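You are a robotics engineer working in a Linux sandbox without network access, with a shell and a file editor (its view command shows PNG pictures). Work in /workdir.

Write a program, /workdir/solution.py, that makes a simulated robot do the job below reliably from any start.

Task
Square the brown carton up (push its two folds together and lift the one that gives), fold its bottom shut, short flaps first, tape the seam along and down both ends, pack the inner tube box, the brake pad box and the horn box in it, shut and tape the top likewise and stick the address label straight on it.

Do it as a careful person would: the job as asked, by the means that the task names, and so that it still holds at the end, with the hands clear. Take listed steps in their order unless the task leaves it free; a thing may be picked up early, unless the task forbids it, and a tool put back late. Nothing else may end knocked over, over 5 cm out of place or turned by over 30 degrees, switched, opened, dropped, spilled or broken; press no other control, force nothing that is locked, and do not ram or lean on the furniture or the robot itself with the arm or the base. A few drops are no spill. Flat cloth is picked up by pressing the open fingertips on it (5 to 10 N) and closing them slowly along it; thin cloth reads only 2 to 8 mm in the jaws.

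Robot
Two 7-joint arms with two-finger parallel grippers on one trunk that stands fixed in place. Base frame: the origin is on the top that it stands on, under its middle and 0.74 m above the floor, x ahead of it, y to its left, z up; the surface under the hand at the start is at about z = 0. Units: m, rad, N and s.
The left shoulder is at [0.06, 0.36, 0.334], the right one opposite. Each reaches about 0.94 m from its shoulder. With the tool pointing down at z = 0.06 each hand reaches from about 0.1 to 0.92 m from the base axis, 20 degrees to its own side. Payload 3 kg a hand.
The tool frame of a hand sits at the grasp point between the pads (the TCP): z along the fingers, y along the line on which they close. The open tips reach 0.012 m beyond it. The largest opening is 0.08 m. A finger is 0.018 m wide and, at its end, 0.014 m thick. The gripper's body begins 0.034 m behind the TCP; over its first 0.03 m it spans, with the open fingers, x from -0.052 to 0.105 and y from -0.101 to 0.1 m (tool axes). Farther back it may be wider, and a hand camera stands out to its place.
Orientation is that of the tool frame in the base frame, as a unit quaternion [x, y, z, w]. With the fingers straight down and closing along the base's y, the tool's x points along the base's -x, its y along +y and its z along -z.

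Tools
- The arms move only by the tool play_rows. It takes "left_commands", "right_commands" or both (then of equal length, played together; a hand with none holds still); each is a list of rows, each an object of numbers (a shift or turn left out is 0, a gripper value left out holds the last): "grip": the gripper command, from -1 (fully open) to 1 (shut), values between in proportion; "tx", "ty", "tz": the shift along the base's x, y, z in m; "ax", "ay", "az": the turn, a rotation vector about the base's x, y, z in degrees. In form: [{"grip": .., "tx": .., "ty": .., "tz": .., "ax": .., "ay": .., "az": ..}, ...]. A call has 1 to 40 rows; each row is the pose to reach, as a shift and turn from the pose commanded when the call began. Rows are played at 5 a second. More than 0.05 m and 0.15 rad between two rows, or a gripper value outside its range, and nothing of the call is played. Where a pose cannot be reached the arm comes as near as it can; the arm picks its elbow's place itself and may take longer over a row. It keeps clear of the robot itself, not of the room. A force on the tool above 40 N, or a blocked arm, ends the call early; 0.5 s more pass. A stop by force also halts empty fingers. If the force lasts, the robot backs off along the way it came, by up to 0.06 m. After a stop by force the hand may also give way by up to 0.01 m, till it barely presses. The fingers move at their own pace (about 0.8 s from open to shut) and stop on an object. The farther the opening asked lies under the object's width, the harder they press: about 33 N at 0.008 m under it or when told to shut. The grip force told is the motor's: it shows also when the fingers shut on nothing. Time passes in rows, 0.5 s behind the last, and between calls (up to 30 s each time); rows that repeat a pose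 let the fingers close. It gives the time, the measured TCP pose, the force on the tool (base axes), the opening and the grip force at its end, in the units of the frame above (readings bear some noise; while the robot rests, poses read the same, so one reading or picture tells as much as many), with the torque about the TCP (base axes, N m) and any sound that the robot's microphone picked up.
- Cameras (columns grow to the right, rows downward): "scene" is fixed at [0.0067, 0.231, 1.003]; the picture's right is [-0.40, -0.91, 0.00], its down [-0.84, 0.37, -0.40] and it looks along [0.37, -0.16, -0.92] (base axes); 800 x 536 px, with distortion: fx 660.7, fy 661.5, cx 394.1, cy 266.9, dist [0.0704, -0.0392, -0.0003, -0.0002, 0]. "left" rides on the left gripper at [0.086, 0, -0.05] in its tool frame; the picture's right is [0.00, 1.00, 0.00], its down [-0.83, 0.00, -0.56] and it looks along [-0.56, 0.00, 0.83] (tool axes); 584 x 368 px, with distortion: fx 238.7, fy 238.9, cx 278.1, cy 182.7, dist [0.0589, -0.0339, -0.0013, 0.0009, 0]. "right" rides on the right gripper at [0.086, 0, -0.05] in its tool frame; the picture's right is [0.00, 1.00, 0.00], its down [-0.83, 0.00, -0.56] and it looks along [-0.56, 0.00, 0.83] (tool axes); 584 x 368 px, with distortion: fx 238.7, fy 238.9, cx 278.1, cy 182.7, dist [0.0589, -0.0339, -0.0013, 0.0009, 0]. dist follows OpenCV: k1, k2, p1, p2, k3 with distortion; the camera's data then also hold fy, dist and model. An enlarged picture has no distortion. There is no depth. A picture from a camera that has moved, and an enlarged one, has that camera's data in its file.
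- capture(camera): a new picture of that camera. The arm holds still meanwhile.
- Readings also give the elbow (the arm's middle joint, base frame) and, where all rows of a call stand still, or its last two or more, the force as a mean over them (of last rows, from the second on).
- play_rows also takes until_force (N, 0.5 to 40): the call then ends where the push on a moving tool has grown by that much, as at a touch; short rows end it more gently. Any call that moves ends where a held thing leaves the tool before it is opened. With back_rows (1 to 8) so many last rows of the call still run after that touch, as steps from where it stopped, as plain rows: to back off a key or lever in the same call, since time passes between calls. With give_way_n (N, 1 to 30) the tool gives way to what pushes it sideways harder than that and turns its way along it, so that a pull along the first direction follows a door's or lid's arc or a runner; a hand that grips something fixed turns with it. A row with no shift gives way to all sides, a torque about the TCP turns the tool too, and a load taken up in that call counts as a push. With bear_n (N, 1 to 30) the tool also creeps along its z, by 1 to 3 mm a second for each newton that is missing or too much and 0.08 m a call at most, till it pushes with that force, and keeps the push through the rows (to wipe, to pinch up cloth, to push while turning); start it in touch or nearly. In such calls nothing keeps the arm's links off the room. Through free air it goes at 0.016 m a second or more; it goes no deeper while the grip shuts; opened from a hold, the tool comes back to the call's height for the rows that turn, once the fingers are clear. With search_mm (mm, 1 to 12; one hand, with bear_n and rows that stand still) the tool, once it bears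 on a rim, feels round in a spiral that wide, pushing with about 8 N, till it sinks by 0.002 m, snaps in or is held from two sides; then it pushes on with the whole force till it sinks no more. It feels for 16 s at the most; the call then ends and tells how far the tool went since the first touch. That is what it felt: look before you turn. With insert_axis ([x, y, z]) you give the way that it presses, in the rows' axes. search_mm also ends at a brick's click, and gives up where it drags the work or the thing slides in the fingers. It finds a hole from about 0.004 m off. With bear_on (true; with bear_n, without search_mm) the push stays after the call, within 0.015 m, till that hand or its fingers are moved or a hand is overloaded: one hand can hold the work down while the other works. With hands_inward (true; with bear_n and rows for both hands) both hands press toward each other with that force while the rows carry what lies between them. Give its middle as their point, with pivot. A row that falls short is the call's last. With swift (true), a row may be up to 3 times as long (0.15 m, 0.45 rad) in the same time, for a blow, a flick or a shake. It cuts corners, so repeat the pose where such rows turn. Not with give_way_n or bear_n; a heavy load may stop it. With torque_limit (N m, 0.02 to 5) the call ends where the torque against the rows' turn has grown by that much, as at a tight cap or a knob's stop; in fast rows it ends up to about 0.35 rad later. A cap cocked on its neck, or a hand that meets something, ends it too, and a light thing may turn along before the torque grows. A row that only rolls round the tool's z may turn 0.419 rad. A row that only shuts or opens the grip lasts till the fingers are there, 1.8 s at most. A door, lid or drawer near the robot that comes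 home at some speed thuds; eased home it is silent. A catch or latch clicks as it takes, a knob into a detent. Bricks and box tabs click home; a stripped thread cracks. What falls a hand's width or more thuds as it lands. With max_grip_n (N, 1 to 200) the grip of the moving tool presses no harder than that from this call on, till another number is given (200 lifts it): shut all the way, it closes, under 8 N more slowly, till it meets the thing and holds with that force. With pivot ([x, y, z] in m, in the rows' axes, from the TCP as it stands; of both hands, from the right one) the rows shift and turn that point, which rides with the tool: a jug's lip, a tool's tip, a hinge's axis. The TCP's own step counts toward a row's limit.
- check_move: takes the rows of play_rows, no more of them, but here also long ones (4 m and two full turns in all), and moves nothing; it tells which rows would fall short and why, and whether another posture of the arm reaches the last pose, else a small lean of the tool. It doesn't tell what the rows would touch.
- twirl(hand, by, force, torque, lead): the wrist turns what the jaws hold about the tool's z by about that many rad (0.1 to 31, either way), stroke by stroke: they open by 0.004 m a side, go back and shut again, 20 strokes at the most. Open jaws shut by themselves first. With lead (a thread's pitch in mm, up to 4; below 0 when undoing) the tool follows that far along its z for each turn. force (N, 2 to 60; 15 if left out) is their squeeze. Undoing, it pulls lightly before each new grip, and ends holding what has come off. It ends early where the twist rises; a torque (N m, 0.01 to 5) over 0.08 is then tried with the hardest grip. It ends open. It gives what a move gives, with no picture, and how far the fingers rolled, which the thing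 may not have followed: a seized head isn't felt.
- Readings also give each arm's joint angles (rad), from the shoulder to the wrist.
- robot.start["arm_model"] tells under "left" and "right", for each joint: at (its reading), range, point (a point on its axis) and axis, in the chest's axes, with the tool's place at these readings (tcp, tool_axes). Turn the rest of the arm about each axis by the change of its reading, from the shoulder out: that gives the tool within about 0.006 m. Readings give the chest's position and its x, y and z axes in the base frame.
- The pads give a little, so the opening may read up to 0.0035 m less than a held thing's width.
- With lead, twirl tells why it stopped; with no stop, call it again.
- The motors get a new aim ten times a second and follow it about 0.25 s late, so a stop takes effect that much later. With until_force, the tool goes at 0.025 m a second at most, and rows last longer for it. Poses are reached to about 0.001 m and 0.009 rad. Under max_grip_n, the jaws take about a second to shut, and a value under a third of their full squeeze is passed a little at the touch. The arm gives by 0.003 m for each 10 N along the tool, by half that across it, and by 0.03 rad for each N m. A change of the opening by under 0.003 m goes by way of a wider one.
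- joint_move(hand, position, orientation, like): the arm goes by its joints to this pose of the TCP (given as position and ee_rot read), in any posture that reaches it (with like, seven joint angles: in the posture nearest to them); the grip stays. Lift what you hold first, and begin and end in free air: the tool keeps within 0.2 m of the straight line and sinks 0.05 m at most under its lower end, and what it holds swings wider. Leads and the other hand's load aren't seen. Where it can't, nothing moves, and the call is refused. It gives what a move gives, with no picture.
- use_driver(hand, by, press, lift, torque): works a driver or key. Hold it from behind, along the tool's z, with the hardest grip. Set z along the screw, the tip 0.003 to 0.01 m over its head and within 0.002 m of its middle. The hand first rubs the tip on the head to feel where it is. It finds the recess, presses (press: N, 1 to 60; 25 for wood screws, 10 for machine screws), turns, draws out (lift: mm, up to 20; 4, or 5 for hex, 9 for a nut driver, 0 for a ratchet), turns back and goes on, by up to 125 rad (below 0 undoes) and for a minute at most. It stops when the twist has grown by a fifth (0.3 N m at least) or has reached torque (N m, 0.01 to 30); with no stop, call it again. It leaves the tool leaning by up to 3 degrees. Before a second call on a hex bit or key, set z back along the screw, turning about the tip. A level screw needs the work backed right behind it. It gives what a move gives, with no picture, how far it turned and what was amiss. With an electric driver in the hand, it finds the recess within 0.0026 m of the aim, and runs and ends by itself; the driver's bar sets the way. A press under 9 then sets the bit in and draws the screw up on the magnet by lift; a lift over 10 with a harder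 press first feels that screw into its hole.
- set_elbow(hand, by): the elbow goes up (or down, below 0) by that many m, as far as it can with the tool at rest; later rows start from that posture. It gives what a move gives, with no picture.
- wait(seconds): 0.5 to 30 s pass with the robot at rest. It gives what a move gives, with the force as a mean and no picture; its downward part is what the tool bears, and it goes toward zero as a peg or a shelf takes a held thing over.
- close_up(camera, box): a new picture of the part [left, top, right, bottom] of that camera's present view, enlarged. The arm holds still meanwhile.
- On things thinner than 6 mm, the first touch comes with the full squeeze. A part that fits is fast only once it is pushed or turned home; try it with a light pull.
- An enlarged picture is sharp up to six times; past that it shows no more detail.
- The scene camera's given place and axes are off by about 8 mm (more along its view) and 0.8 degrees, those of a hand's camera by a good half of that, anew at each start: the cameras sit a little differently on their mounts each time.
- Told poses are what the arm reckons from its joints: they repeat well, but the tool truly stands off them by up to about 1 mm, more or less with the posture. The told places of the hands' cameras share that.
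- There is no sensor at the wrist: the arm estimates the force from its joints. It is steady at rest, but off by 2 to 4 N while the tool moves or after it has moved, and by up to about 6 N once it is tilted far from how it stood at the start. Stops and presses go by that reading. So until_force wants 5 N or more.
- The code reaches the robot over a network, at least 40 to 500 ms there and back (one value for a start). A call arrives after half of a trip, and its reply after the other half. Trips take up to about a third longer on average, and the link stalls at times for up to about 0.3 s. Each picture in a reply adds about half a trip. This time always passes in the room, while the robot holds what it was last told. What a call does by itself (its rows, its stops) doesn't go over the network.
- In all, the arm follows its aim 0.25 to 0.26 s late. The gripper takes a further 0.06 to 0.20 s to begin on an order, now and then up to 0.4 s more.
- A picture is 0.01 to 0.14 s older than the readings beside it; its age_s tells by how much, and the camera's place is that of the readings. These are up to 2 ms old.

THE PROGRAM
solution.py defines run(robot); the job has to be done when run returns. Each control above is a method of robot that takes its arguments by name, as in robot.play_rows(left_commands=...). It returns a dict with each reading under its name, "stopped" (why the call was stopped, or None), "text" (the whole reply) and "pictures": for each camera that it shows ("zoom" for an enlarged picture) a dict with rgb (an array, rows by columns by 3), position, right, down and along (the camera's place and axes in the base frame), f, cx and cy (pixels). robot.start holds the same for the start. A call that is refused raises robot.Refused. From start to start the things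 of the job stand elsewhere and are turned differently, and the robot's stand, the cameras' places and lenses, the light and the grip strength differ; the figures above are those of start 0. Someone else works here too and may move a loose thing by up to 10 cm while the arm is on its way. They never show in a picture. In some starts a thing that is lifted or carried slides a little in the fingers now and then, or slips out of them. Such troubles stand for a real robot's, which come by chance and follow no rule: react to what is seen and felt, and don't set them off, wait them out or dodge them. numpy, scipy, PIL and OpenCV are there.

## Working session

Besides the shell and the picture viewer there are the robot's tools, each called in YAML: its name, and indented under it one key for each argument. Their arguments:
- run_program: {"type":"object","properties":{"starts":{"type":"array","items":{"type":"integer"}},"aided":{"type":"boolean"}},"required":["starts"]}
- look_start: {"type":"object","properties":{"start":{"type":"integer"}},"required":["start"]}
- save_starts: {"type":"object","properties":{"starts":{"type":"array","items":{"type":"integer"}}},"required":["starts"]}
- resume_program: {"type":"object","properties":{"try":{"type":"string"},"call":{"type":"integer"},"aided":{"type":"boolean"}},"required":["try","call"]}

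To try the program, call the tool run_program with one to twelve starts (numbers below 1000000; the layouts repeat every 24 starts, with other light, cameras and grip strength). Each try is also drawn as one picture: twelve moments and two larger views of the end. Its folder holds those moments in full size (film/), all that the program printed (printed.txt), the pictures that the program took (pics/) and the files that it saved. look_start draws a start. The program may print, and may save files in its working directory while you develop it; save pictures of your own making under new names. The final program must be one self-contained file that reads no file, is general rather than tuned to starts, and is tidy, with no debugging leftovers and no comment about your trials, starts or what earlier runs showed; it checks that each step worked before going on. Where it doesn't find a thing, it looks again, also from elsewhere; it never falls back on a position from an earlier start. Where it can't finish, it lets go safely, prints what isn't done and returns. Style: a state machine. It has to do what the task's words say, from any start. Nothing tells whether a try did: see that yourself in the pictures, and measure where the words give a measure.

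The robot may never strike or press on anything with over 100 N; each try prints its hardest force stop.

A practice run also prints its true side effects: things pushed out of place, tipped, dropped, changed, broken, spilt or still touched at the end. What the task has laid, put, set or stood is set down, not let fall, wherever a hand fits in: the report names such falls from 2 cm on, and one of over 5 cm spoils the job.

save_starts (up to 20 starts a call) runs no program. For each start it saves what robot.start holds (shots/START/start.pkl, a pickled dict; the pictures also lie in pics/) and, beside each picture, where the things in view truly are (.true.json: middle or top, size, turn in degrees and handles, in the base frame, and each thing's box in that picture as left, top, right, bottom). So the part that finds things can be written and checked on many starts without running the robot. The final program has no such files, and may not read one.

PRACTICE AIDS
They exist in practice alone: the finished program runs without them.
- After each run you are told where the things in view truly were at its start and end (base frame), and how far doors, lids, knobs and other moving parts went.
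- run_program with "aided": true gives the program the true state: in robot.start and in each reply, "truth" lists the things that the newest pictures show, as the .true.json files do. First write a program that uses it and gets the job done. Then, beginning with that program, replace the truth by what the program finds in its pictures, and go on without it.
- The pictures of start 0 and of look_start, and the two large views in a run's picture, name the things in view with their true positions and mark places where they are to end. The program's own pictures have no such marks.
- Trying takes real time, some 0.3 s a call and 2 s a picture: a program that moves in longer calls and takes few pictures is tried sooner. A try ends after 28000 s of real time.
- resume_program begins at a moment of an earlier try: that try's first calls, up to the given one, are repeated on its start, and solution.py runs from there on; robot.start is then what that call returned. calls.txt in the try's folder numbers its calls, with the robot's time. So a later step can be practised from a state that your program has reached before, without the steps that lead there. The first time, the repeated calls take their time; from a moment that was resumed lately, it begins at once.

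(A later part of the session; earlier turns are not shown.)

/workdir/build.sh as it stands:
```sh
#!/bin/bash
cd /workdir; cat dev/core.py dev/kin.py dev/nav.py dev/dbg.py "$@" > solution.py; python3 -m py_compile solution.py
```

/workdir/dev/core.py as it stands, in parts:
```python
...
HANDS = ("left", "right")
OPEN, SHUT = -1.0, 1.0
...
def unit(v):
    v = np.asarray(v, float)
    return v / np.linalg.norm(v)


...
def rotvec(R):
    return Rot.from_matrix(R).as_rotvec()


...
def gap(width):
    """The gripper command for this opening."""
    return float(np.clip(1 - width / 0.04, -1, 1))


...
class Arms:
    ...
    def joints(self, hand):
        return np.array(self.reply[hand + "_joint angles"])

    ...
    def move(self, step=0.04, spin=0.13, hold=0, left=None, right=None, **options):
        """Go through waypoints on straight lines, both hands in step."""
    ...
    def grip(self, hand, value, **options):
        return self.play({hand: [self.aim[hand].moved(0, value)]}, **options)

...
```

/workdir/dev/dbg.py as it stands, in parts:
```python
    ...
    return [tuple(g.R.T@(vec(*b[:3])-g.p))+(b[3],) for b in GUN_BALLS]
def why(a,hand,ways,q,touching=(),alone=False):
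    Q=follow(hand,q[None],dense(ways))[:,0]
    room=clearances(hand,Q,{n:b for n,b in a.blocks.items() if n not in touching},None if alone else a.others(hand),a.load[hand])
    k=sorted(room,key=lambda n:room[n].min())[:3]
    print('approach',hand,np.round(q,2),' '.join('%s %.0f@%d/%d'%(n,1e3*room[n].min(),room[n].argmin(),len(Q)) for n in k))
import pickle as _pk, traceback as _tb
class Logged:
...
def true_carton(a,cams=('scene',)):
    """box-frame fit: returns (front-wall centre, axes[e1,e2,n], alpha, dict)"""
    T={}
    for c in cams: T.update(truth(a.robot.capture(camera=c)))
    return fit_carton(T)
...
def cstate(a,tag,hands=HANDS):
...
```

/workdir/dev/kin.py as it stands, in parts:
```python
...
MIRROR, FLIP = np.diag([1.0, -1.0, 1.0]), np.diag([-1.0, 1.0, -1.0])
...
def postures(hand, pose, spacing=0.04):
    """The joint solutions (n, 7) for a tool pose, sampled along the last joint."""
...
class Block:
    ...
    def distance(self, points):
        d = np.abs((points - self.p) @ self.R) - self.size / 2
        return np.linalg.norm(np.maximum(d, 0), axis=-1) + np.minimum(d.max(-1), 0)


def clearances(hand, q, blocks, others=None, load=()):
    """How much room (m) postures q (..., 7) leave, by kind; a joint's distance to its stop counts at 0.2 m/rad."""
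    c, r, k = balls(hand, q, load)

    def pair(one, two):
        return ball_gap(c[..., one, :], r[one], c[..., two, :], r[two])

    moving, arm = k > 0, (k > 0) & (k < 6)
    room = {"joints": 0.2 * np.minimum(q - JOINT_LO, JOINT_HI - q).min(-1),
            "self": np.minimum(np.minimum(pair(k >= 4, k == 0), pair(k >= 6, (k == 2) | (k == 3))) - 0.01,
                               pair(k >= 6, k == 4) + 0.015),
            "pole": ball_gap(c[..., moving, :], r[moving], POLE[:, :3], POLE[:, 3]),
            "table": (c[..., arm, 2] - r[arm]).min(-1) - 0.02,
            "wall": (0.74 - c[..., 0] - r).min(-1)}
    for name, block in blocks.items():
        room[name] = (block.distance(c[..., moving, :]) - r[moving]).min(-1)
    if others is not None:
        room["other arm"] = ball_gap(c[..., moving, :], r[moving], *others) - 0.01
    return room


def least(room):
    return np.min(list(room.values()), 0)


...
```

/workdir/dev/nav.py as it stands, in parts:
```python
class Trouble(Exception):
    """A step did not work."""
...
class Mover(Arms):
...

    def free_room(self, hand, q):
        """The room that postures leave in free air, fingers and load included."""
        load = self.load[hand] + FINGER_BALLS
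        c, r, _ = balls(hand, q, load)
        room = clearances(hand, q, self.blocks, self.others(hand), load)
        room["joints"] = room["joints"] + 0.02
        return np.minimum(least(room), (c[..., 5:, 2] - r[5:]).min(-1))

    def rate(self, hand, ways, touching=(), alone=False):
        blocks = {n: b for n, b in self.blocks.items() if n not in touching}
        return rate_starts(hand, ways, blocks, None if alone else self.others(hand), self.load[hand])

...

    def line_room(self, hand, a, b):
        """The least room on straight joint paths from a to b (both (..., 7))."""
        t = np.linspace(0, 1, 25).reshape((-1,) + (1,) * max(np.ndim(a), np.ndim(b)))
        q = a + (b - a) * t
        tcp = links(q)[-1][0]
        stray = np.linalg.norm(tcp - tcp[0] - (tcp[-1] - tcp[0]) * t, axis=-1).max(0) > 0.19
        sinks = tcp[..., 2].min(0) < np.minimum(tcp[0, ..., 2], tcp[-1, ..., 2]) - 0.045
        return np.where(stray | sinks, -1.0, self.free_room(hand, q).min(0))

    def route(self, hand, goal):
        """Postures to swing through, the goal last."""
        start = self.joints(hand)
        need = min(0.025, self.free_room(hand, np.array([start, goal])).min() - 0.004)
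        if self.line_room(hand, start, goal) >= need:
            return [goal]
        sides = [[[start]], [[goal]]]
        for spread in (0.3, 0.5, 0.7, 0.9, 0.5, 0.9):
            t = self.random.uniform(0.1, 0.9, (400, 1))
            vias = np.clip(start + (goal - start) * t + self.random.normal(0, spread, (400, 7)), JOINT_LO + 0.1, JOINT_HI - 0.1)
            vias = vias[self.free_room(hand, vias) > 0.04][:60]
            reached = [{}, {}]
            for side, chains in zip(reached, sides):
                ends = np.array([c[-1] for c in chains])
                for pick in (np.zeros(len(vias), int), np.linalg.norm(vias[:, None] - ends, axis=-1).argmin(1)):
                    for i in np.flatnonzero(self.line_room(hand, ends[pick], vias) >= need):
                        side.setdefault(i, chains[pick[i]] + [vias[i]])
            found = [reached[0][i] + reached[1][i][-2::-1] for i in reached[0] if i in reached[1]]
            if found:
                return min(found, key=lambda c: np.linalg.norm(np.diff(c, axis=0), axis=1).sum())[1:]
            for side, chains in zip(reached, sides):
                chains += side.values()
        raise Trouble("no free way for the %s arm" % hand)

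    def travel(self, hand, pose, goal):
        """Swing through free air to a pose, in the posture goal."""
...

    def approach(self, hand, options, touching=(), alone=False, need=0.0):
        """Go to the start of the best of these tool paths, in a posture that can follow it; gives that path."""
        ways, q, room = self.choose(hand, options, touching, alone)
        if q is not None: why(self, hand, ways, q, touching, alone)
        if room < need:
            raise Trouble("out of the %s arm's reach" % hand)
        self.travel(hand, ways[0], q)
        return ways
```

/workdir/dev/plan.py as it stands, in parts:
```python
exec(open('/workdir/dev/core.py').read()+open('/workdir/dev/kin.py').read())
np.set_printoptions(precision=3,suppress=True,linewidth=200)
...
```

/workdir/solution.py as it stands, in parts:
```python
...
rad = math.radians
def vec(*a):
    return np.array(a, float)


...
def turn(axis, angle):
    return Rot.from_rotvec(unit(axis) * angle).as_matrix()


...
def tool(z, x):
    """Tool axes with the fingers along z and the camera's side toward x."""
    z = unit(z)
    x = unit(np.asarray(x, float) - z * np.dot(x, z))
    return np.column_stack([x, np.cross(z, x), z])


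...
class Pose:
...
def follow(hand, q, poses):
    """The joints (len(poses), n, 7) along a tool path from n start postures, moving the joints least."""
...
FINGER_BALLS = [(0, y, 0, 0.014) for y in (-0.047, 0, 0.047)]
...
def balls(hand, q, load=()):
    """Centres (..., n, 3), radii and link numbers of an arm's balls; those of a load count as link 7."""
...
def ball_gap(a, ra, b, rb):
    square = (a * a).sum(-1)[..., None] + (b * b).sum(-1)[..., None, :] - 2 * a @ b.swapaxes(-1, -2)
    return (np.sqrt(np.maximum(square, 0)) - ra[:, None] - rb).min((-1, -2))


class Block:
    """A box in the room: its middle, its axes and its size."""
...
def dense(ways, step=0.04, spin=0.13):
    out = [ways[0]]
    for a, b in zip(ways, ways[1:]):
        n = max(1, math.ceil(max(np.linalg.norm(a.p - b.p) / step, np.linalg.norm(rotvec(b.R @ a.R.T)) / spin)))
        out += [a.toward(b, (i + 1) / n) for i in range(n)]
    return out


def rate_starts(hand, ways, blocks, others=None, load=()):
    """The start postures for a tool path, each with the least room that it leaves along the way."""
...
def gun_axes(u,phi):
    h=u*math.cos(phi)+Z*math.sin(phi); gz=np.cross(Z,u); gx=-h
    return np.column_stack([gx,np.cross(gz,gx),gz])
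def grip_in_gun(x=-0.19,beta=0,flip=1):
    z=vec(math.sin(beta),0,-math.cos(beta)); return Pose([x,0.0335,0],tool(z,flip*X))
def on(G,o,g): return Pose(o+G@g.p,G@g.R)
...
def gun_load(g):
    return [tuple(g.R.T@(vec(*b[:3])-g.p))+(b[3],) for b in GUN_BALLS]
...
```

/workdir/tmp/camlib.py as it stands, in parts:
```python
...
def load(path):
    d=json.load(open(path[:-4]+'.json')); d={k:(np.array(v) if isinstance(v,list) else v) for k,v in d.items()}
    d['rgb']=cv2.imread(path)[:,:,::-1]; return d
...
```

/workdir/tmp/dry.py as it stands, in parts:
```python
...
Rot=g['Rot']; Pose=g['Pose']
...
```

run_program:
  starts: [12]
  aided: true

```text
start 12: the program ran to its end; ended at 65 s after 34 calls; force stops 0; side effects: none; picture: runs/023_start12/film.png
truly, at the start (base frame, m): brown carton middle [0.371, 0.019, 0.002], turned -94.0 degrees; inner tube box middle [0.284, 0.276, 0.025], turned 4.0 degrees; brown carton inside top [0.327, 0.022, 0.084], turned -94.0 degrees; brake pad box middle [0.227, 0.378, 0.015], turned -121.0 degrees; horn box middle [0.392, 0.42, 0.023], turned -157.0 degrees; address label middle [0.499, 0.243, 0.075], turned -87.0 degrees; carton leaflet middle [0.634, -0.075, 0.133], turned -89.0 degrees; brown carton front top flap middle [0.462, 0.014, 0.002], turned to 0.0 degrees (shut 90.0, open 0.0); brown carton left top flap middle [0.461, 0.049, 0.008], turned to 0.0 degrees (shut 90.0, open 0.0); brown carton back top flap middle [0.452, -0.146, 0.011], turned to 0.0 degrees (shut 90.0, open 0.0); brown carton left wall middle [0.373, 0.054, 0.008], turned to 2.0 degrees (shut 90.0, open 0.0); brown carton back wall middle [0.361, -0.14, 0.011], turned to 178.0 degrees (shut 90.0, open 0.0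); label feeder middle [0.525, 0.244, 0.038], turned -87.0 degrees; brown carton left bottom flap middle [0.286, 0.06, 0.008], turned to 0.0 degrees (shut 90.0, open 0.0); brown carton front bottom flap middle [0.28, 0.025, 0.002], turned to 0.0 degrees (shut 90.0, open 0.0); brown carton back bottom flap middle [0.27, -0.134, 0.011], turned to 0.0 degrees (shut 90.0, open 0.0)
truly, at the end (base frame, m): brown carton middle [0.364, -0.12, 0.002], turned -94.0 degrees; inner tube box middle [0.284, 0.276, 0.025], turned 4.0 degrees; brake pad box middle [0.227, 0.378, 0.015], turned -121.0 degrees; horn box middle [0.392, 0.42, 0.023], turned -157.0 degrees; address label middle [0.499, 0.243, 0.075], turned -87.0 degrees; brown carton right wall middle [0.355, -0.241, 0.084], turned to 86.8 degrees (shut 90.0, open 0.0); brown carton right bottom flap middle [0.268, -0.235, 0.083], turned to -0.0 degrees (shut 90.0, open 0.0); brown carton back wall middle [0.363, -0.129, 0.165], turned to 93.2 degrees (shut 90.0, open 0.0); brown carton right top flap middle [0.442, -0.248, 0.083], turned to -0.0 degrees (shut 90.0, open 0.0); brown carton back bottom flap middle [0.272, -0.122, 0.165], turned to 0.0 degrees (shut 90.0, open 0.0); brown carton left wall middle [0.372, -0.008, 0.084], turned to 86.8 degrees (shut 90.0, open 0.0); brown carton back top flap middle [0.454, -0.136, 0.165], turned to 0.0 degrees (shut 90.0, open 0.0); red tape gun middle [0.328, -0.4, 0.029], turned 28.0 degrees; brown carton left bottom flap middle [0.285, -0.001, 0.084], turned to 0.0 degrees (shut 90.0, open 0.0); label feeder middle [0.525, 0.244, 0.038], turned -87.0 degrees; brown carton left top flap middle [0.459, -0.014, 0.084], turned to 0.0 degrees (shut 90.0, open 0.0)
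truly, parts that move: brown carton front top flap turns from 90 (shut) to 0 (open) degrees: 0 at the start, 0 to 0.1 on the way, 0.1 at the end; brown carton left top flap turns from 90 (shut) to 0 (open) degrees: 0 at the start, 0 to 0 on the way, 0 at the end; brown carton back top flap turns from 90 (shut) to 0 (open) degrees: 0 at the start, 0 to 0 on the way, 0 at the end; brown carton left wall turns from 90 (shut) to 0 (open) degrees: 2 at the start, 2 to 135.1 on the way, 86.8 at the end; brown carton back wall turns from 90 (shut) to 0 (open) degrees: 178 at the start, 45 to 178 on the way, 93.2 at the end; brown carton left bottom flap turns from 90 (shut) to 0 (open) degrees: 0 at the start, 0 to 0 on the way, 0 at the end; brown carton front bottom flap turns from 90 (shut) to 0 (open) degrees: 0 at the start, 0 to 0.2 on the way, 0.2 at the end; brown carton back bottom flap turns from 90 (shut) to 0 (open) degrees: 0 at the start, 0 to 0 on the way, 0 at the end
.002] e1=[-0.06 -1.  -0. ] e2=[ 1.  -0.06 0. ] al=40  
al50 t=25 Fl=[-1 3 3] Fr=[ 1 -2 0] p=[ 0.368 -0.029 0.003] e1=[-0.06 -1.  -0. ] e2=[ 1.  -0.06 -0. ] al=50  
al60 t=27 Fl=[ 0 2 -1] Fr=[ 2 -3 2] p=[ 0.367 -0.05  0.004] e1=[-0.06 -1.  -0.02] e2=[ 1.  -0.06 -0. ] al=61  
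al70 t=30 Fl=[-1 3 -1] Fr=[ 1 -4 3] p=[ 0.366 -0.074 0.009] e1=[-0.06 -1.  -0.06] e2=[ 1.  -0.06 -0. ] al=74  
al80 t=31 Fl=[ 0 2 -1] Fr=[ 0 -2 4] p=[ 0.364 -0.097 0.014] e1=[-0.06 -0.99 -0.11] e2=[ 1.  -0.06 -0. ] al=86  
al90 t=33 Fl=[ 0 5 -1] Fr=[-1 -1 5] p=[ 0.363 -0.116 0.019] e1=[-0.06 -0.99 -0.15] e2=[ 1.  -0.06 0. ] al=97  
al96 t=35 Fl=[0 0 1] Fr=[1 1 4] p=[ 0.363 -0.123 0.002] e1=[-0.07 -1.  -0. ] e2=[ 1.  -0.07 0. ] al=98  
 C[0.363, -0.123, 0.002] yaw-94.0 tilt0 sz[0.23, 0.101, 0.004] lw=97 lBf=0 ltf=0 bw=82 rtf=0 bBf=0 fBf=0 btf=0 ftf=0
100 t=37 Fl=[ 0 -2 1] Fr=[0 0 6] p=[ 0.363 -0.123 0.002] e1=[-0.07 -1.  -0. ] e2=[ 1.  -0.07 -0. ] al=101  
left off t=40 Fl=[ 0 -1 1] Fr=[0 0 7] p=[ 0.363 -0.123 0.002] e1=[-0.07 -1.  -0. ] e2=[ 1.  -0.07 -0. ] al=101  
over t=42 Fl=[ 0 -1 1] Fr=[2 1 5] p=[ 0.363 -0.123 0.002] e1=[-0.07 -1.  -0. ] e2=[ 1.  -0.07 -0. ] al=111  
over t=44 Fl=[ 0 -1 2] Fr=[1 1 3] p=[ 0.364 -0.124 0.002] e1=[-0.07 -1.  0. ] e2=[ 1.  -0.07 -0. ] al=121  
over t=46 Fl=[ 0 -1 1] Fr=[-2 0 3] p=[ 0.363 -0.124 0.002] e1=[-0.07 -1.  0. ] e2=[ 1.  -0.07 -0. ] al=131  
over t=48 Fl=[-1 -1 1] Fr=[ -2 -12 36] p=[ 0.366 -0.116 0.002] e1=[-0.07 -1.  0. ] e2=[ 1.  -0.07 -0. ] al=135  
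 C[0.366, -0.116, 0.002] yaw-94.0 tilt0 sz[0.23, 0.101, 0.004] bw=45 rtf=0 bBf=0 fBf=0 btf=0 ftf=0 lw=135 lBf=0 ltf=0
back130 t=51 Fl=[-1 -1 1] Fr=[2 0 1] p=[ 0.363 -0.119 0.002] e1=[-0.08 -1.  0. ] e2=[ 1.  -0.08 -0. ] al=127  
back120 t=53 Fl=[-1 -2 0] Fr=[-1 1 2] p=[ 0.363 -0.119 0.001] e1=[-0.08 -1.  -0. ] e2=[ 1.  -0.08 -0. ] al=118  
back110 t=55 Fl=[-1 -1 1] Fr=[0 0 0] p=[ 0.364 -0.12  0.002] e1=[-0.08 -1.  0. ] e2=[ 1.  -0.08 -0. ] al=107  
back100 t=58 Fl=[-1 -1 1] Fr=[0 1 1] p=[ 0.364 -0.12  0.002] e1=[-0.08 -1.  -0. ] e2=[ 1.  -0.08 -0. ] al=95  
back90 t=60 Fl=[-1 -1 0] Fr=[0 2 0] p=[ 0.364 -0.12  0.002] e1=[-0.07 -1.  -0. ] e2=[ 1.  -0.07 -0. ] al=87  
back80 t=61 Fl=[-1 -1 0] Fr=[0 2 0] p=[ 0.364 -0.12  0.002] e1=[-0.07 -1.  -0. ] e2=[ 1.  -0.07 -0. ] al=87  
end t=64 Fl=[-2 -1 1] Fr=[ 0 3 -1] p=[ 0.364 -0.12  0.002] e1=[-0.07 -1.  -0. ] e2=[ 1.  -0.07 -0. ] al=87  
 C[0.364, -0.12, 0.002] yaw-94.0 tilt0 sz[0.23, 0.101, 0.004] rw=86 rBf=0 bw=93 rtf=0 bBf=0 lw=86 btf=0 lBf=0 ltf=0
```

```bash
cd /workdir
cat > tmp/s5.py <<'E'
exec(open('/workdir/solution.py').read())
import sys
def tape_path(c,u,top,g):
    L=0.131
    W=[(-L-0.02,top-0.05,95),(-L,top+0.012,95),(-0.05,top+0.012,88),(0.06,top+0.012,60),(L,top+0.012,35),(L,top-0.055,30),(L+0.02,top-0.055,55)]
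    return [on(gun_axes(u,rad(f)),vec(c[0],c[1],z)+u*s,g) for s,z,f in W]
B={'leaf':Block(vec(0.585+0.03,0,0.102),turn(Z,rad(-90))@turn(X,rad(58.7)),[0.8,0.31,0.1])}
g=grip_in_gun(-0.187,rad(-12),-1); load=gun_load(g)
def best(hand,ways,load,K=6):
    q,room=rate_starts(hand,ways,B,None,load)
    if not len(q): return None
    i=np.argsort(-room); keep=[]
    for k in i:
        if room[k]>room[i[0]]-0.04 and all(np.abs(q[k]-q[j]).max()>0.3 for j in keep): keep.append(k)
        if len(keep)==K: break
    return q[keep],room[keep]
def score(c,psi,top):
    u=turn(Z,rad(psi))@X; s=np.cross(u,Z)   # tool z of right hand, toward plate side
    W=tape_path(c,u,top,g); r=best('right',W,load)
    if r is None or r[1][0]<0: return (-99,-99,-99)
    QR=follow('right',r[0],dense(W)); nA=len(dense(W[:3])); out=[r[1][0]]
    cr,rr,_=balls('right',QR,load+FINGER_BALLS)
    C=vec(c[0],c[1],top+0.012)
    A=[Pose(C+u*0.09,tool(-Z-u*t,x)) for t,x in ((0,s),(0.3,s),(0,u),(0.3,u),(0,-u),(0.4,-u),(0,-s))]
    Bs=[Pose(C+s*0.055+u*d,tool(-Z-s*0.55,s)) for d in (-0.06,0,0.06)]+[Pose(C+s*0.06+u*d,tool(-Z*0.3-s,Z)) for d in (0,)]
    for opts,n in ((A,nA),(Bs,len(QR))):
        b=-0.099
        for P in opts:
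            l=best('left',[P],[])
            if l is None: continue
            cl,rl,_=balls('left',l[0],FINGER_BALLS)
            gp=ball_gap(cl[:,None,None],rl,cr[None,:n],rr).min(1)
            b=max(b,np.minimum(np.minimum(gp,l[1][:,None]),r[1][None]).max())
        out.append(b)
    return tuple(int(1e3*v) for v in out)
for psi in (-90,-115,-140,-180,150,120,90):
    print('psi',psi)
    for x in (0.25,0.3,0.35):
        print('  x',x,'  '.join('%13s'%('/'.join(map(str,np.minimum(score((x,y),psi,0.187),score((x,y),psi,0.106))))) for y in (-0.12,-0.04,0.04,0.12)),flush=True)
E
time python3 tmp/s5.py
```

```text
psi -90
  x 0.25       32/-3/3       32/9/-16     32/-15/-16    -99/-99/-99
  x 0.3   -99/-99/-99    -99/-99/-99    -99/-99/-99    -99/-99/-99
  x 0.35   -99/-99/-99    -99/-99/-99    -99/-99/-99    -99/-99/-99
psi -115
  x 0.25   -99/-99/-99    -99/-99/-99    -99/-99/-99        1/1/-99
  x 0.3   -99/-99/-99    -99/-99/-99    -99/-99/-99    -99/-99/-99
  x 0.35   -99/-99/-99    -99/-99/-99    -99/-99/-99    -99/-99/-99
psi -140
  x 0.25   -99/-99/-99    -99/-99/-99    -99/-99/-99    -99/-99/-99
  x 0.3   -99/-99/-99    -99/-99/-99    -99/-99/-99    -99/-99/-99
  x 0.35   -99/-99/-99    -99/-99/-99    -99/-99/-99    -99/-99/-99
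psi -180
  x 0.25   -99/-99/-99    -99/-99/-99    -99/-99/-99    -99/-99/-99
  x 0.3   -99/-99/-99    -99/-99/-99    -99/-99/-99    -99/-99/-99
  x 0.35   -99/-99/-99    -99/-99/-99    -99/-99/-99    -99/-99/-99
psi 150
  x 0.25   -99/-99/-99    -99/-99/-99    -99/-99/-99    -99/-99/-99
  x 0.3   -99/-99/-99    -99/-99/-99    -99/-99/-99    -99/-99/-99
  x 0.35   -99/-99/-99    -99/-99/-99    -99/-99/-99    -99/-99/-99
psi 120
  x 0.25   -99/-99/-99    -99/-99/-99    -99/-99/-99    -99/-99/-99
  x 0.3   -99/-99/-99    -99/-99/-99    -99/-99/-99       21/5/-87
  x 0.35   -99/-99/-99    -99/-99/-99    -99/-99/-99        1/1/-49
psi 90
  x 0.25   -99/-99/-99    -99/-99/-99    -99/-99/-99    -99/-99/-99
  x 0.3   -99/-99/-99    -99/-99/-99    -99/-99/-99      13/13/-99
  x 0.35   -99/-99/-99    -99/-99/-99    -99/-99/-99      24/24/-85
real	0m9.878s
user	0m9.275s
sys	0m0.644s
```

```bash
cd /workdir; cat > tmp/s6.py <<'E'
exec(open('/workdir/tmp/s5.py').read().split('for psi in')[0])
def bestq(hand,ways,load,B):
    q=postures(hand,ways[0])
    if not len(q): return 'noIK'
    Q=follow(hand,q,dense(ways)); room=clearances(hand,Q,B,None,load); m=least(room).min(0); i=m.argmax()
    k=sorted(room,key=lambda n:room[n][:,i].min())[0]
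    return '%s %.0f@%d/%d'%(k[:4],1e3*m[i],room[k][:,i].argmin(),len(Q))
for beta in (-12,20):
  g=grip_in_gun(-0.187,rad(beta),-1); load=gun_load(g); print('beta',beta)
  for psi in (-70,-90,-135,-180,135,90):
    for x in (0.26,0.32):
        u=turn(Z,rad(psi))@X
        print(' psi',psi,'x',x,' | '.join('%15s'%bestq('right',tape_path((x,y),u,0.187,g),load,B) for y in (-0.12,-0.04,0.04,0.12)),flush=True)
E
time python3 tmp/s6.py
```

```text
beta -12
 psi -70 x 0.26   leaf 10@17/22 |   leaf 10@17/22 |   leaf 10@17/22 |            noIK
 psi -70 x 0.32  leaf -41@17/22 |  leaf -41@17/22 |  leaf -41@17/22 |            noIK
 psi -90 x 0.26   self 38@10/22 |   self 48@11/22 |   self 58@16/22 |   self 65@17/22
 psi -90 x 0.32   leaf 14@17/22 |   leaf 14@17/22 |   leaf 14@17/22 |            noIK
 psi -135 x 0.26  self -78@16/22 |  self -72@16/22 |  join -34@15/22 |    join 0@15/22
 psi -135 x 0.32  self -46@16/22 |  self -35@16/22 |   leaf -23@0/22 |   leaf -23@0/22
 psi -180 x 0.26 join -200@10/22 |  self -67@21/22 |  pole -31@20/22 |  join -38@17/22
 psi -180 x 0.32 join -200@12/22 |  join -60@18/22 |  pole -12@17/22 |   pole -6@17/22
 psi 135 x 0.26 join -252@17/22 | join -151@15/22 |  pole -57@14/22 |  join -43@18/22
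 psi 135 x 0.32 join -195@21/22 |  join -72@15/22 |  join -48@17/22 |  join -40@17/22
 psi 90 x 0.26            noIK |            noIK |            noIK |   join -7@21/22
 psi 90 x 0.32            noIK |            noIK |            noIK |    join 22@0/22
beta 20
 psi -70 x 0.26   leaf 19@17/22 |   leaf 19@17/22 |   leaf 19@17/22 |            noIK
 psi -70 x 0.32  leaf -10@17/22 |  leaf -10@17/22 |  leaf -10@17/22 |            noIK
 psi -90 x 0.26   self 45@17/22 |   self 51@17/22 |   self 56@17/22 |            noIK
 psi -90 x 0.32   self 72@15/22 |   leaf 58@17/22 |   leaf 58@17/22 |            noIK
 psi -135 x 0.26  self -82@20/22 |  self -84@19/22 | join -200@15/22 |  join -80@16/22
 psi -135 x 0.32  self -61@17/22 |  self -76@16/22 |  join -61@17/22 |  join -43@17/22
 psi -180 x 0.26 join -200@10/22 |  self -44@20/22 |  pole -37@20/22 |  pole -59@18/22
 psi -180 x 0.32 join -200@12/22 |  self -62@19/22 |  pole -33@17/22 |  pole -28@17/22
 psi 135 x 0.26  pole -62@18/22 |  pole -67@15/22 |  pole -46@19/22 |   pole 14@13/22
 psi 135 x 0.32  pole -52@17/22 |  pole -56@14/22 |  pole -13@17/22 |   self 25@21/22
 psi 90 x 0.26            noIK |            noIK |            noIK | join -200@16/22
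 psi 90 x 0.32            noIK | join -218@14/22 |            noIK | join -200@15/22
real	0m6.119s
user	0m5.688s
sys	0m0.525s
```

```bash
cd /workdir; cat > tmp/s7.py <<'E'
exec(open('/workdir/tmp/s5.py').read().split('for psi in')[0])
def search(c,top,beta):
    g=grip_in_gun(-0.187,rad(beta),-1); load=gun_load(g); u=-Y
    W=tape_path(c,u,top,g); r=best('right',W,load)
    if r is None: print(c,top,'none'); return
    QR=follow('right',r[0][:1],dense(W))[:,0]; nA=len(dense(W[:3]))
    cr,rr,_=balls('right',QR,load+FINGER_BALLS); out=[]
    for name,ss,sl in (('A',(0.09,),slice(0,nA)),('C',(-0.09,),slice(len(dense(W[:4])),None))):
      res=[]
      for s in ss:
        for t in (0,15,30,45,60):
          for chi in range(-180,180,30):
            h=turn(Z,rad(chi))@X; z=-Z*math.cos(rad(t))+h*math.sin(rad(t))
            for cam in (1,-1):
                if (cam<0 and t>20) or (cam<0 and t==0): continue
                if name=='A' and abs(h[1])<0.4: continue
                P=Pose(vec(c[0],c[1],top+0.012)+u*s,tool(z,h*cam+Z*0.01*cam))
                q=postures('left',P,0.1)
                if not len(q): continue
                room=clearances('left',q,B); cl,rl,_=balls('left',q,FINGER_BALLS)
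                room['other']=ball_gap(cl[:,None],rl,cr[None,sl],rr).min(1); m=least(room); i=m.argmax()
                res.append((m[i],t,chi,cam,min(room,key=lambda n:room[n][i])))
      res.sort(reverse=True); out.append(name+' '+' '.join('%.0f(t%d,chi%d,%d,%s)'%(1e3*v[0],*v[1:]) for v in res[:3]))
    print(c,top,beta,'R %.0f'%(1e3*r[1][0]),' '.join(out),flush=True)
for beta,x in ((-12,0.27),(15,0.3)):
  for y in (-0.1,0.0,0.1):
    for top in (0.187,0.106): search((x,y),top,beta)
E
time python3 tmp/s7.py
```

```text
(0.27, -0.1) 0.187 -12 R 40 A 2(t30,chi90,1,other) -1(t45,chi120,1,other) -1(t60,chi90,1,other) C 74(t60,chi-90,1,joints) 71(t15,chi-90,-1,self) 67(t45,chi-60,1,joints)
(0.27, -0.1) 0.106 -12 R 15 A 14(t60,chi90,1,other) 13(t30,chi90,1,other) 8(t45,chi90,1,other) C 77(t60,chi-90,1,joints) 76(t45,chi-90,1,other) 71(t15,chi-90,-1,self)
(0.27, 0.0) 0.187 -12 R 57 A 37(t30,chi30,1,other) 23(t45,chi30,1,other) 15(t15,chi-30,1,other) C 71(t60,chi-150,1,self) 67(t45,chi-150,1,self) 63(t30,chi-150,1,self)
(0.27, 0.0) 0.106 -12 R 15 A 37(t30,chi30,1,other) 25(t45,chi30,1,other) 24(t60,chi30,1,other) C 75(t60,chi-150,1,self) 71(t45,chi-150,1,self) 57(t30,chi-150,1,joints)
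(0.27, 0.1) 0.187 -12 R 57 A 24(t60,chi30,1,pole) 21(t15,chi-30,1,other) 18(t30,chi-30,1,other) C 84(t60,chi-150,1,other) 60(t45,chi-150,1,joints) 41(t60,chi-180,1,other)
(0.27, 0.1) 0.106 -12 R 15 A 26(t15,chi-30,1,other) 19(t30,chi-30,1,other) 13(t60,chi30,1,pole) C 84(t60,chi-150,1,other) 50(t45,chi-150,1,joints) 41(t60,chi-180,1,other)
(0.3, -0.1) 0.187 15 R 60 A 12(t30,chi30,1,other) 6(t15,chi60,1,other) 5(t15,chi60,-1,other) C 78(t15,chi-90,-1,other) 77(t45,chi-60,1,joints) 76(t60,chi-90,1,joints)
(0.3, -0.1) 0.106 15 R 29 A 29(t45,chi90,1,other) 27(t45,chi120,1,other) 26(t30,chi90,1,other) C 84(t60,chi-90,1,joints) 80(t45,chi-30,1,other) 78(t15,chi-90,-1,other)
(0.3, 0.0) 0.187 15 R 64 A 34(t30,chi30,1,other) 34(t45,chi30,1,other) 19(t15,chi-30,-1,other) C 71(t60,chi-150,1,self) 67(t45,chi-150,1,self) 63(t30,chi-150,1,self)
(0.3, 0.0) 0.106 15 R 22 A 37(t45,chi30,1,other) 32(t30,chi30,1,other) 30(t60,chi30,1,other) C 77(t60,chi-150,1,pole) 71(t45,chi-150,1,self) 67(t30,chi-150,1,self)
(0.3, 0.1) 0.187 none
(0.3, 0.1) 0.106 none
real	0m6.011s
user	0m5.927s
sys	0m0.272s
```

```bash
cd /workdir
python3 - <<'E'
s=open('/workdir/dev/kin.py').read()
s=s.replace('''def clearances(hand, q, blocks, others=None, load=()):
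    """How much room (m) postures q (..., 7) leave, by kind; a joint's distance to its stop counts at 0.2 m/rad."""
''','''def _skin(lo, hi, spacing=0.02):
    grid = np.stack(np.meshgrid(*[np.linspace(a, b, 2 + int((b - a) / spacing)) for a, b in zip(lo, hi)]), -1)
    grid = grid.reshape(-1, 3)
    return grid[((grid == lo) | (grid == hi)).any(1)]


HAND_SKIN = np.concatenate([_skin((-0.02, -0.103, -0.112), (0.02, 0.103, -0.034)),
                            _skin((-0.052, -0.018, -0.083), (-0.02, 0.018, -0.045)),
                            _skin((0.075, -0.018, -0.085), (0.11, 0.018, -0.05))])
FINGER_SKIN = _skin((-0.009, 0, -0.03), (0.009, 0.014, 0.012))


def hand_room(poses, blocks, touching=()):
    """The room between the hand and the things along a path; the fingers may touch the things named."""
    body = np.array([q.p + HAND_SKIN @ q.R.T for q in poses])
    fingers = []
    for q in poses:
        finger = FINGER_SKIN + Y * (0.04 if q.grip is None else 0.02 * (1 - q.grip))
        fingers.append(q.p + np.concatenate([finger, finger @ MIRROR]) @ q.R.T)
    whole = np.concatenate([body, fingers], 1)
    room = {"hand at table": body[..., 2].min()}
    for name, block in blocks.items():
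        room["hand at " + name] = block.distance(body if name in touching else whole).min()
    return room


def clearances(hand, q, blocks, others=None, load=(), free=False):
    """How much room (m) postures q (..., 7) leave, by kind; a joint's distance to its stop counts at 0.2 m/rad."""
''')
s=s.replace('''    for name, block in blocks.items():
        room[name] = (block.distance(c[..., moving, :]) - r[moving]).min(-1)''','''    coarse = moving if free else arm
    for name, block in blocks.items():
        room[name] = (block.distance(c[..., coarse, :]) - r[coarse]).min(-1)''')
open('/workdir/dev/kin.py','w').write(s)
s=open('/workdir/dev/nav.py').read()
s=s.replace("room = clearances(hand, q, self.blocks, self.others(hand), load)","room = clearances(hand, q, self.blocks, self.others(hand), load, free=True)")
i=s.index("    def rate(self"); j=s.index("    def line_room")
s=s[:i]+'''    def fit(self, hand, ways, enough, others):
        """The best start posture for a tool path, the postures along it and the room that they leave."""
        q = postures(hand, ways[0])
        q = q[least(clearances(hand, q, self.blocks, others, self.load[hand])) > -0.02]
        if not len(q):
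            return None, -1.0
        track = follow(hand, q, dense(ways))
        room = least(clearances(hand, track, self.blocks, others, self.load[hand])).min(0)
        room = np.minimum(room, self.free_room(hand, q, others) + 0.01)
        i = (np.minimum(room, enough) + 0.1 * room - 0.003 * np.linalg.norm(q - self.joints(hand), axis=1)).argmax()
        return track[:, i], room[i]

    def choose(self, options, touching=(), enough=0.04, tries=12):
        """The best of several plans, each a tool path for one hand or both; earlier plans win a tie."""
        ranked = [(min(3 * min(hand_room(dense(w), self.blocks, touching).values()) for w in plan.values()), plan)
                  for plan in options]
        ranked.sort(key=lambda entry: -min(entry[0], enough))
        best = (-1.0, None, None)
        for room, plan in ranked[:tries]:
            if min(room, enough) <= best[0]:
                break
            tracks = {}
            for hand, ways in plan.items():
                others = self.others(hand) if len(plan) == 1 else self.swept(tracks, plan)
                tracks[hand], margin = self.fit(hand, ways, enough, others)
                room = min(room, margin, enough)
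                if room <= best[0]:
                    break
            else:
                best = (room, plan, tracks)
        return best

    def swept(self, tracks, plan):
        """Balls of the arm that is planned already, at the ends and in the middle of its track."""
        for hand, track in tracks.items():
            c, r, k = balls(hand, track[[0, len(track) // 2, -1]])
            return c[:, k < 6].reshape(-1, 3), np.tile(r[k < 6], 3)
        return None

'''+s[j:]
s=s.replace('''    def free_room(self, hand, q):
        """The room that postures leave in free air, fingers and load included."""''','''    def free_room(self, hand, q, others):
        """The room that postures leave in free air, fingers and load included."""''')
s=s.replace("room = clearances(hand, q, self.blocks, self.others(hand), load, free=True)","room = clearances(hand, q, self.blocks, others, load, free=True)")
s=s.replace("self.free_room(hand, q).min(0))","self.free_room(hand, q, self.others(hand)).min(0))").replace("self.free_room(hand, np.array([start, goal]))","self.free_room(hand, np.array([start, goal]), self.others(hand))").replace("self.free_room(hand, vias)","self.free_room(hand, vias, self.others(hand))")
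i=s.index("    def approach(self")
s=s[:i]+'''    def approach(self, options, touching=(), need=0.0, **limits):
        """Go to the start of the best plan, in postures that can follow it; gives that plan."""
        room, plan, tracks = self.choose(options, touching, **limits)
        if plan: why(self, room, options.index(plan), plan, tracks, touching)
        if room < need:
            raise Trouble("it is out of reach")
        order = sorted(plan, key=lambda h: -self.free_room(h, tracks[h][0], self.others(h)))
        for hand in order:
            self.travel(hand, plan[hand][0], tracks[hand][0])
        return plan
'''
open('/workdir/dev/nav.py','w').write(s)
s=open('/workdir/dev/dbg.py').read()
i=s.index("def why("); j=s.index("import pickle as _pk")
s=s[:i]+'''def why(a,total,index,plan,tracks,touching=()):
    s='approach #%d %.0f'%(index,1e3*total)
    for hand,Q in tracks.items():
        room=clearances(hand,Q,a.blocks,a.others(hand) if len(plan)==1 else None,a.load[hand])
        k=sorted(room,key=lambda n:room[n].min())[:2]; hr=hand_room(dense(plan[hand]),a.blocks,touching); h=min(hr,key=hr.get)
        s+=' |%s '%hand[0]+' '.join('%s %.0f@%d/%d'%(n,1e3*room[n].min(),room[n].argmin(),len(Q)) for n in k)+' %s %.0f'%(h,1e3*hr[h])
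    print(s)
'''+s[j:]
open('/workdir/dev/dbg.py','w').write(s)
E
cat > dev/mech.py <<'E'


# The carton: half its outer length, height and width, its flaps' length, and how far out and up they are hinged.
HALF = vec(0.119, 0.053, 0.084)
FLAP = 0.0815
HINGE = {"short": (0.117, 0.047), "long": (0.082, 0.051)}


def leaning(tip, out, tilt, camera=1, grip=SHUT):
    """Fingers that lean by tilt toward out, their inner edge at tip; the camera is on the outer side or (-1) the inner."""
    R = tool(-Z * math.cos(tilt) - out * math.sin(tilt), camera * (out * math.cos(tilt) - Z * math.sin(tilt)))
    return Pose(tip - R @ vec(-0.009 * camera, 0, 0.012), R, grip)


class Carton:
    """The squared carton: its middle and its axes (along, toward its top, across)."""

    def __init__(self, p, R, shut=False):
        self.p, self.R, self.shut = np.array(p, float), np.array(R, float), shut

    def body(self):
        below = HALF[1] if self.shut else 0.0510 + FLAP
        above = 0.0510 + FLAP
        return Block(self.p + self.R[:, 1] * (above - below) / 2, self.R, (2 * HALF[0], above + below, 2 * HALF[2]))

    def standing(self, xy, R, lift=0.0):
        """The carton turned to R, with its lowest corner this high over the table."""
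        moved = Carton((*xy, 0), R, self.shut)
        block = moved.body()
        moved.p[2] = lift + np.abs(R[2]) @ block.size / 2 - block.p[2]
        return moved


class Packer(Mover):
    def carry_plan(self, goal, point, slant, tilt, width):
        """Tool paths of both hands that clamp the carton by its end walls and set it down as goal."""
        start = self.carton
        stages = [start]
        for t in np.linspace(0, 1, 7):
            R = Rot.from_rotvec(rotvec(goal.R @ start.R.T) * t).as_matrix() @ start.R
            stages.append(start.standing((start.p + (goal.p - start.p) * t)[:2], R, 0.02))
        stages.append(goal)
        up = start.R.T @ Z
        up = turn(X, slant) @ unit(up * (0, 1, 1))
        plan = {}
        for hand, side in (("left", -1), ("right", 1)):
            R = tool(-side * X * math.cos(tilt) - up * math.sin(tilt), up)
            tip = side * HALF[0] * X + point - R @ vec(0.009, 0, 0.012)

            def at(stage, away):
                return Pose(stage.p + stage.R @ (tip + side * away * X), stage.R @ R, gap(width))

            plan[hand] = ([at(start, 0.04).moved(0.06 * Z), at(start, 0.02)] + [at(s, -0.003) for s in stages]
                          + [at(goal, 0.02), at(goal, 0.04).moved(0.06 * Z)])
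        return plan

    def carry(self, goal):
        start = self.carton
        swing = rotvec(start.R.T @ goal.R)[0]
        ups = [start.R.T @ Z * (0, 1, 1), goal.R.T @ Z * (0, 1, 1)]
        point = np.clip(ups[0] + ups[1], -1, 1) * (0, 0.02, 0.05)
        options = [self.carry_plan(goal, point, -swing * share, rad(tilt), 0.03)
                   for tilt in (35, 25, 45, 15) for share in (0.5, 0.25, 0.75, 0.0, 1.0)]
        self.blocks["carton"] = start.body()
        for hand in HANDS:
            self.grip(hand, gap(0.03))
        del self.blocks["carton"]
        room, plan, tracks = self.choose(options, tries=20)
        self.blocks["carton"] = start.body()
        why(self, room, options.index(plan), plan, tracks)
        for hand in HANDS:
            self.travel(hand, plan[hand][0], tracks[hand][0])
        part = lambda a, b: {h: w[a:b] for h, w in plan.items()}
        self.move(**part(1, 2), hold=2); cstate(self, 'near')
        self.move(**part(2, 3), step=0.006, hold=3); cstate(self, 'clamp')
        self.move(**part(3, 4), step=0.01, hold=2); cstate(self, 'lift')
        self.move(**part(4, -3), step=0.02, spin=0.08, hold=2); cstate(self, 'turned')
        self.move(**part(-3, -2), step=0.006, hold=2); cstate(self, 'down')
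        self.move(**part(-2, -1), step=0.006); cstate(self, 'off')
        self.move(**part(-1, None))
        self.carton = goal
        self.blocks["carton"] = goal.body()
E
cat > dev/e9.py <<'E'
def setup(robot,n):
    a=Packer(robot)
    a.blocks.update({'leaflet':Block(vec(0.634+0.03,-0.075,0.102),turn(Z,rad(-89))@turn(X,rad(58.7)),[0.43,0.31,0.1]),
     'tube':Block([0.284,0.276,0.025],turn(Z,rad(4)),[.105,.052,.05]),'brake':Block([0.227,0.378,0.015],turn(Z,rad(-121)),[.07,.046,.03]),
     'horn':Block([0.392,0.42,0.023],turn(Z,rad(-157)),[.075,.055,.045]),'feeder':Block([0.525,0.244,0.038],turn(Z,rad(-87)),[.12,.118,.075]),
     'gun':Block([0.328,-0.4,0.029],turn(Z,rad(28)),[.307,.125,.058])})
    return a
def sense(a,shut=False):
    p,R,al,T=true_carton(a)
    a.carton=Carton(p+R@vec(0.08*math.cos(al),0,0.082),R,shut); cstate(a,'sense',[])
E
cat > dev/x1.py <<'E'
def main(robot):
    a=setup(robot,12); sense(a)
    a.carry(a.carton.standing((0.28,0.0),np.column_stack([-Y,-Z,np.cross(-Y,-Z)])))
    sense(a)
E
sed -i 's#dev/nav.py dev/dbg.py#dev/nav.py dev/mech.py dev/dbg.py#' build.sh; ./build.sh dev/e9.py dev/x1.py; python3 tmp/dry.py 12 runs/023_start12 34 2>&1 | grep -a 'approach\|CRASH\|SHORT\|sense'
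```

```text
sense t=0 p=[ 0.364 -0.12  0.002] e1=[-0.07 -1.  -0. ] e2=[ 1.  -0.07 -0. ] al=87  
approach #8 17 |l self 25@19/27 joints 41@26/27 hand at carton -3 |r carton -37@23/27 joints 17@0/27 hand at carton -83
sense t=25 p=[ 0.364 -0.12  0.002] e1=[-0.07 -1.  -0. ] e2=[ 1.  -0.07 -0. ] al=87  
```

resume_program:
  try: "runs/023_start12"
  call: 34
  aided: true

```text
start 12: the program ran to its end; ended at 94 s after 13 calls; force stops 0; side effects: none; picture: runs/024_start12/film.png
truly, at the start (base frame, m): brown carton middle [0.371, 0.019, 0.002], turned -94.0 degrees; inner tube box middle [0.284, 0.276, 0.025], turned 4.0 degrees; brown carton inside top [0.327, 0.022, 0.084], turned -94.0 degrees; brake pad box middle [0.227, 0.378, 0.015], turned -121.0 degrees; horn box middle [0.392, 0.42, 0.023], turned -157.0 degrees; address label middle [0.499, 0.243, 0.075], turned -87.0 degrees; carton leaflet middle [0.634, -0.075, 0.133], turned -89.0 degrees; brown carton front top flap middle [0.462, 0.014, 0.002], turned to 0.0 degrees (shut 90.0, open 0.0); brown carton left top flap middle [0.461, 0.049, 0.008], turned to 0.0 degrees (shut 90.0, open 0.0); brown carton back top flap middle [0.452, -0.146, 0.011], turned to 0.0 degrees (shut 90.0, open 0.0); brown carton left wall middle [0.373, 0.054, 0.008], turned to 2.0 degrees (shut 90.0, open 0.0); brown carton back wall middle [0.361, -0.14, 0.011], turned to 178.0 degrees (shut 90.0, open 0.0); label feeder middle [0.525, 0.244, 0.038], turned -87.0 degrees; brown carton left bottom flap middle [0.286, 0.06, 0.008], turned to 0.0 degrees (shut 90.0, open 0.0); brown carton front bottom flap middle [0.28, 0.025, 0.002], turned to 0.0 degrees (shut 90.0, open 0.0); brown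 carton back bottom flap middle [0.27, -0.134, 0.011], turned to 0.0 degrees (shut 90.0, open 0.0)
truly, at the end (base frame, m): brown carton middle [0.2, 0.019, 0.132], turned -89.0 degrees; inner tube box middle [0.284, 0.276, 0.025], turned 4.0 degrees; brown carton inside top [0.282, 0.02, 0.176], turned -89.0 degrees; brake pad box middle [0.227, 0.378, 0.015], turned -121.0 degrees; horn box middle [0.392, 0.42, 0.023], turned -157.0 degrees; address label middle [0.499, 0.243, 0.075], turned -87.0 degrees; brown carton left bottom flap middle [0.281, 0.124, 0.219], turned to 0.0 degrees (shut 90.0, open 0.0); brown carton right bottom flap middle [0.282, -0.11, 0.219], turned to 0.0 degrees (shut 90.0, open 0.0); brown carton left wall middle [0.281, 0.124, 0.132], turned to 80.5 degrees (shut 90.0, open 0.0); brown carton right wall middle [0.282, -0.11, 0.132], turned to 80.5 degrees (shut 90.0, open 0.0); brown carton back bottom flap middle [0.362, -0.005, 0.223], turned to 0.0 degrees (shut 90.0, open 0.0); brown carton left top flap middle [0.281, 0.124, 0.044], turned to 0.0 degrees (shut 90.0, open 0.0); brown carton right top flap middle [0.282, -0.11, 0.044], turned to -0.0 degrees (shut 90.0, open 0.0); brown carton back wall middle [0.362, -0.005, 0.132], turned to 99.5 degrees (shut 90.0, open 0.0); brown carton front bottom flap middle [0.201, 0.019, 0.223], turned to 0.2 degrees (shut 90.0, open 0.0); brown carton back top flap middle [0.362, -0.005, 0.04], turned to 0.0 degrees (shut 90.0, open 0.0)
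truly, parts that move: brown carton front top flap turns from 90 (shut) to 0 (open) degrees: 0 at the start, 0 to 0.1 on the way, 0.1 at the end; brown carton left top flap turns from 90 (shut) to 0 (open) degrees: 0 at the start, 0 to 0 on the way, 0 at the end; brown carton back top flap turns from 90 (shut) to 0 (open) degrees: 0 at the start, 0 to 0 on the way, 0 at the end; brown carton left wall turns from 90 (shut) to 0 (open) degrees: 2 at the start, 2 to 135.1 on the way, 80.5 at the end; brown carton back wall turns from 90 (shut) to 0 (open) degrees: 178 at the start, 45 to 178 on the way, 99.5 at the end; brown carton left bottom flap turns from 90 (shut) to 0 (open) degrees: 0 at the start, 0 to 0 on the way, 0 at the end; brown carton front bottom flap turns from 90 (shut) to 0 (open) degrees: 0 at the start, 0 to 0.2 on the way, 0.2 at the end; brown carton back bottom flap turns from 90 (shut) to 0 (open) degrees: 0 at the start, 0 to 0 on the way, 0 at the end
sense t=64 p=[ 0.364 -0.12  0.002] e1=[-0.07 -1.  -0. ] e2=[ 1.  -0.07 -0. ] al=87  
approach #8 20 |l self 25@19/27 joints 41@26/27 hand at carton -3 |r carton -37@23/27 joints 20@4/27 hand at carton -83
near t=79 Fl=[-1 -1 2] Fr=[ 0 3 -1] p=[ 0.364 -0.12  0.002] e1=[-0.07 -1.  -0. ] e2=[ 1.  -0.07 -0. ] al=87  
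clamp t=81 Fl=[-1 7 2] Fr=[ 0 -5 -1] p=[ 0.364 -0.12  0.002] e1=[-0.07 -1.  0. ] e2=[ 1.  -0.07 0. ] al=88  
lift t=83 Fl=[-1 6 0] Fr=[ 0 -3 -4] p=[ 0.364 -0.116 0.023] e1=[-0.07 -1.  -0. ] e2=[ 1.  -0.07 -0. ] al=86  
turned t=89 Fl=[0 4 0] Fr=[ 0 -3 -1] p=[0.201 0.019 0.149] e1=[ 0.01 -1.  -0. ] e2=[ 0.03 0.01 -1. ] al=81  
down t=91 Fl=[-1 6 0] Fr=[ 0 -2 1] p=[0.2  0.019 0.132] e1=[ 0.01 -1.  -0. ] e2=[ 0.01 0.  -1. ] al=81  
off t=92 Fl=[-2 -1 0] Fr=[-1 4 -1] p=[0.2  0.019 0.132] e1=[ 0.01 -1.  -0. ] e2=[ 0. 0. -1.] al=80  
sense t=94 p=[0.2  0.019 0.132] e1=[ 0.01 -1.  -0. ] e2=[ 0. 0. -1.] al=80
```

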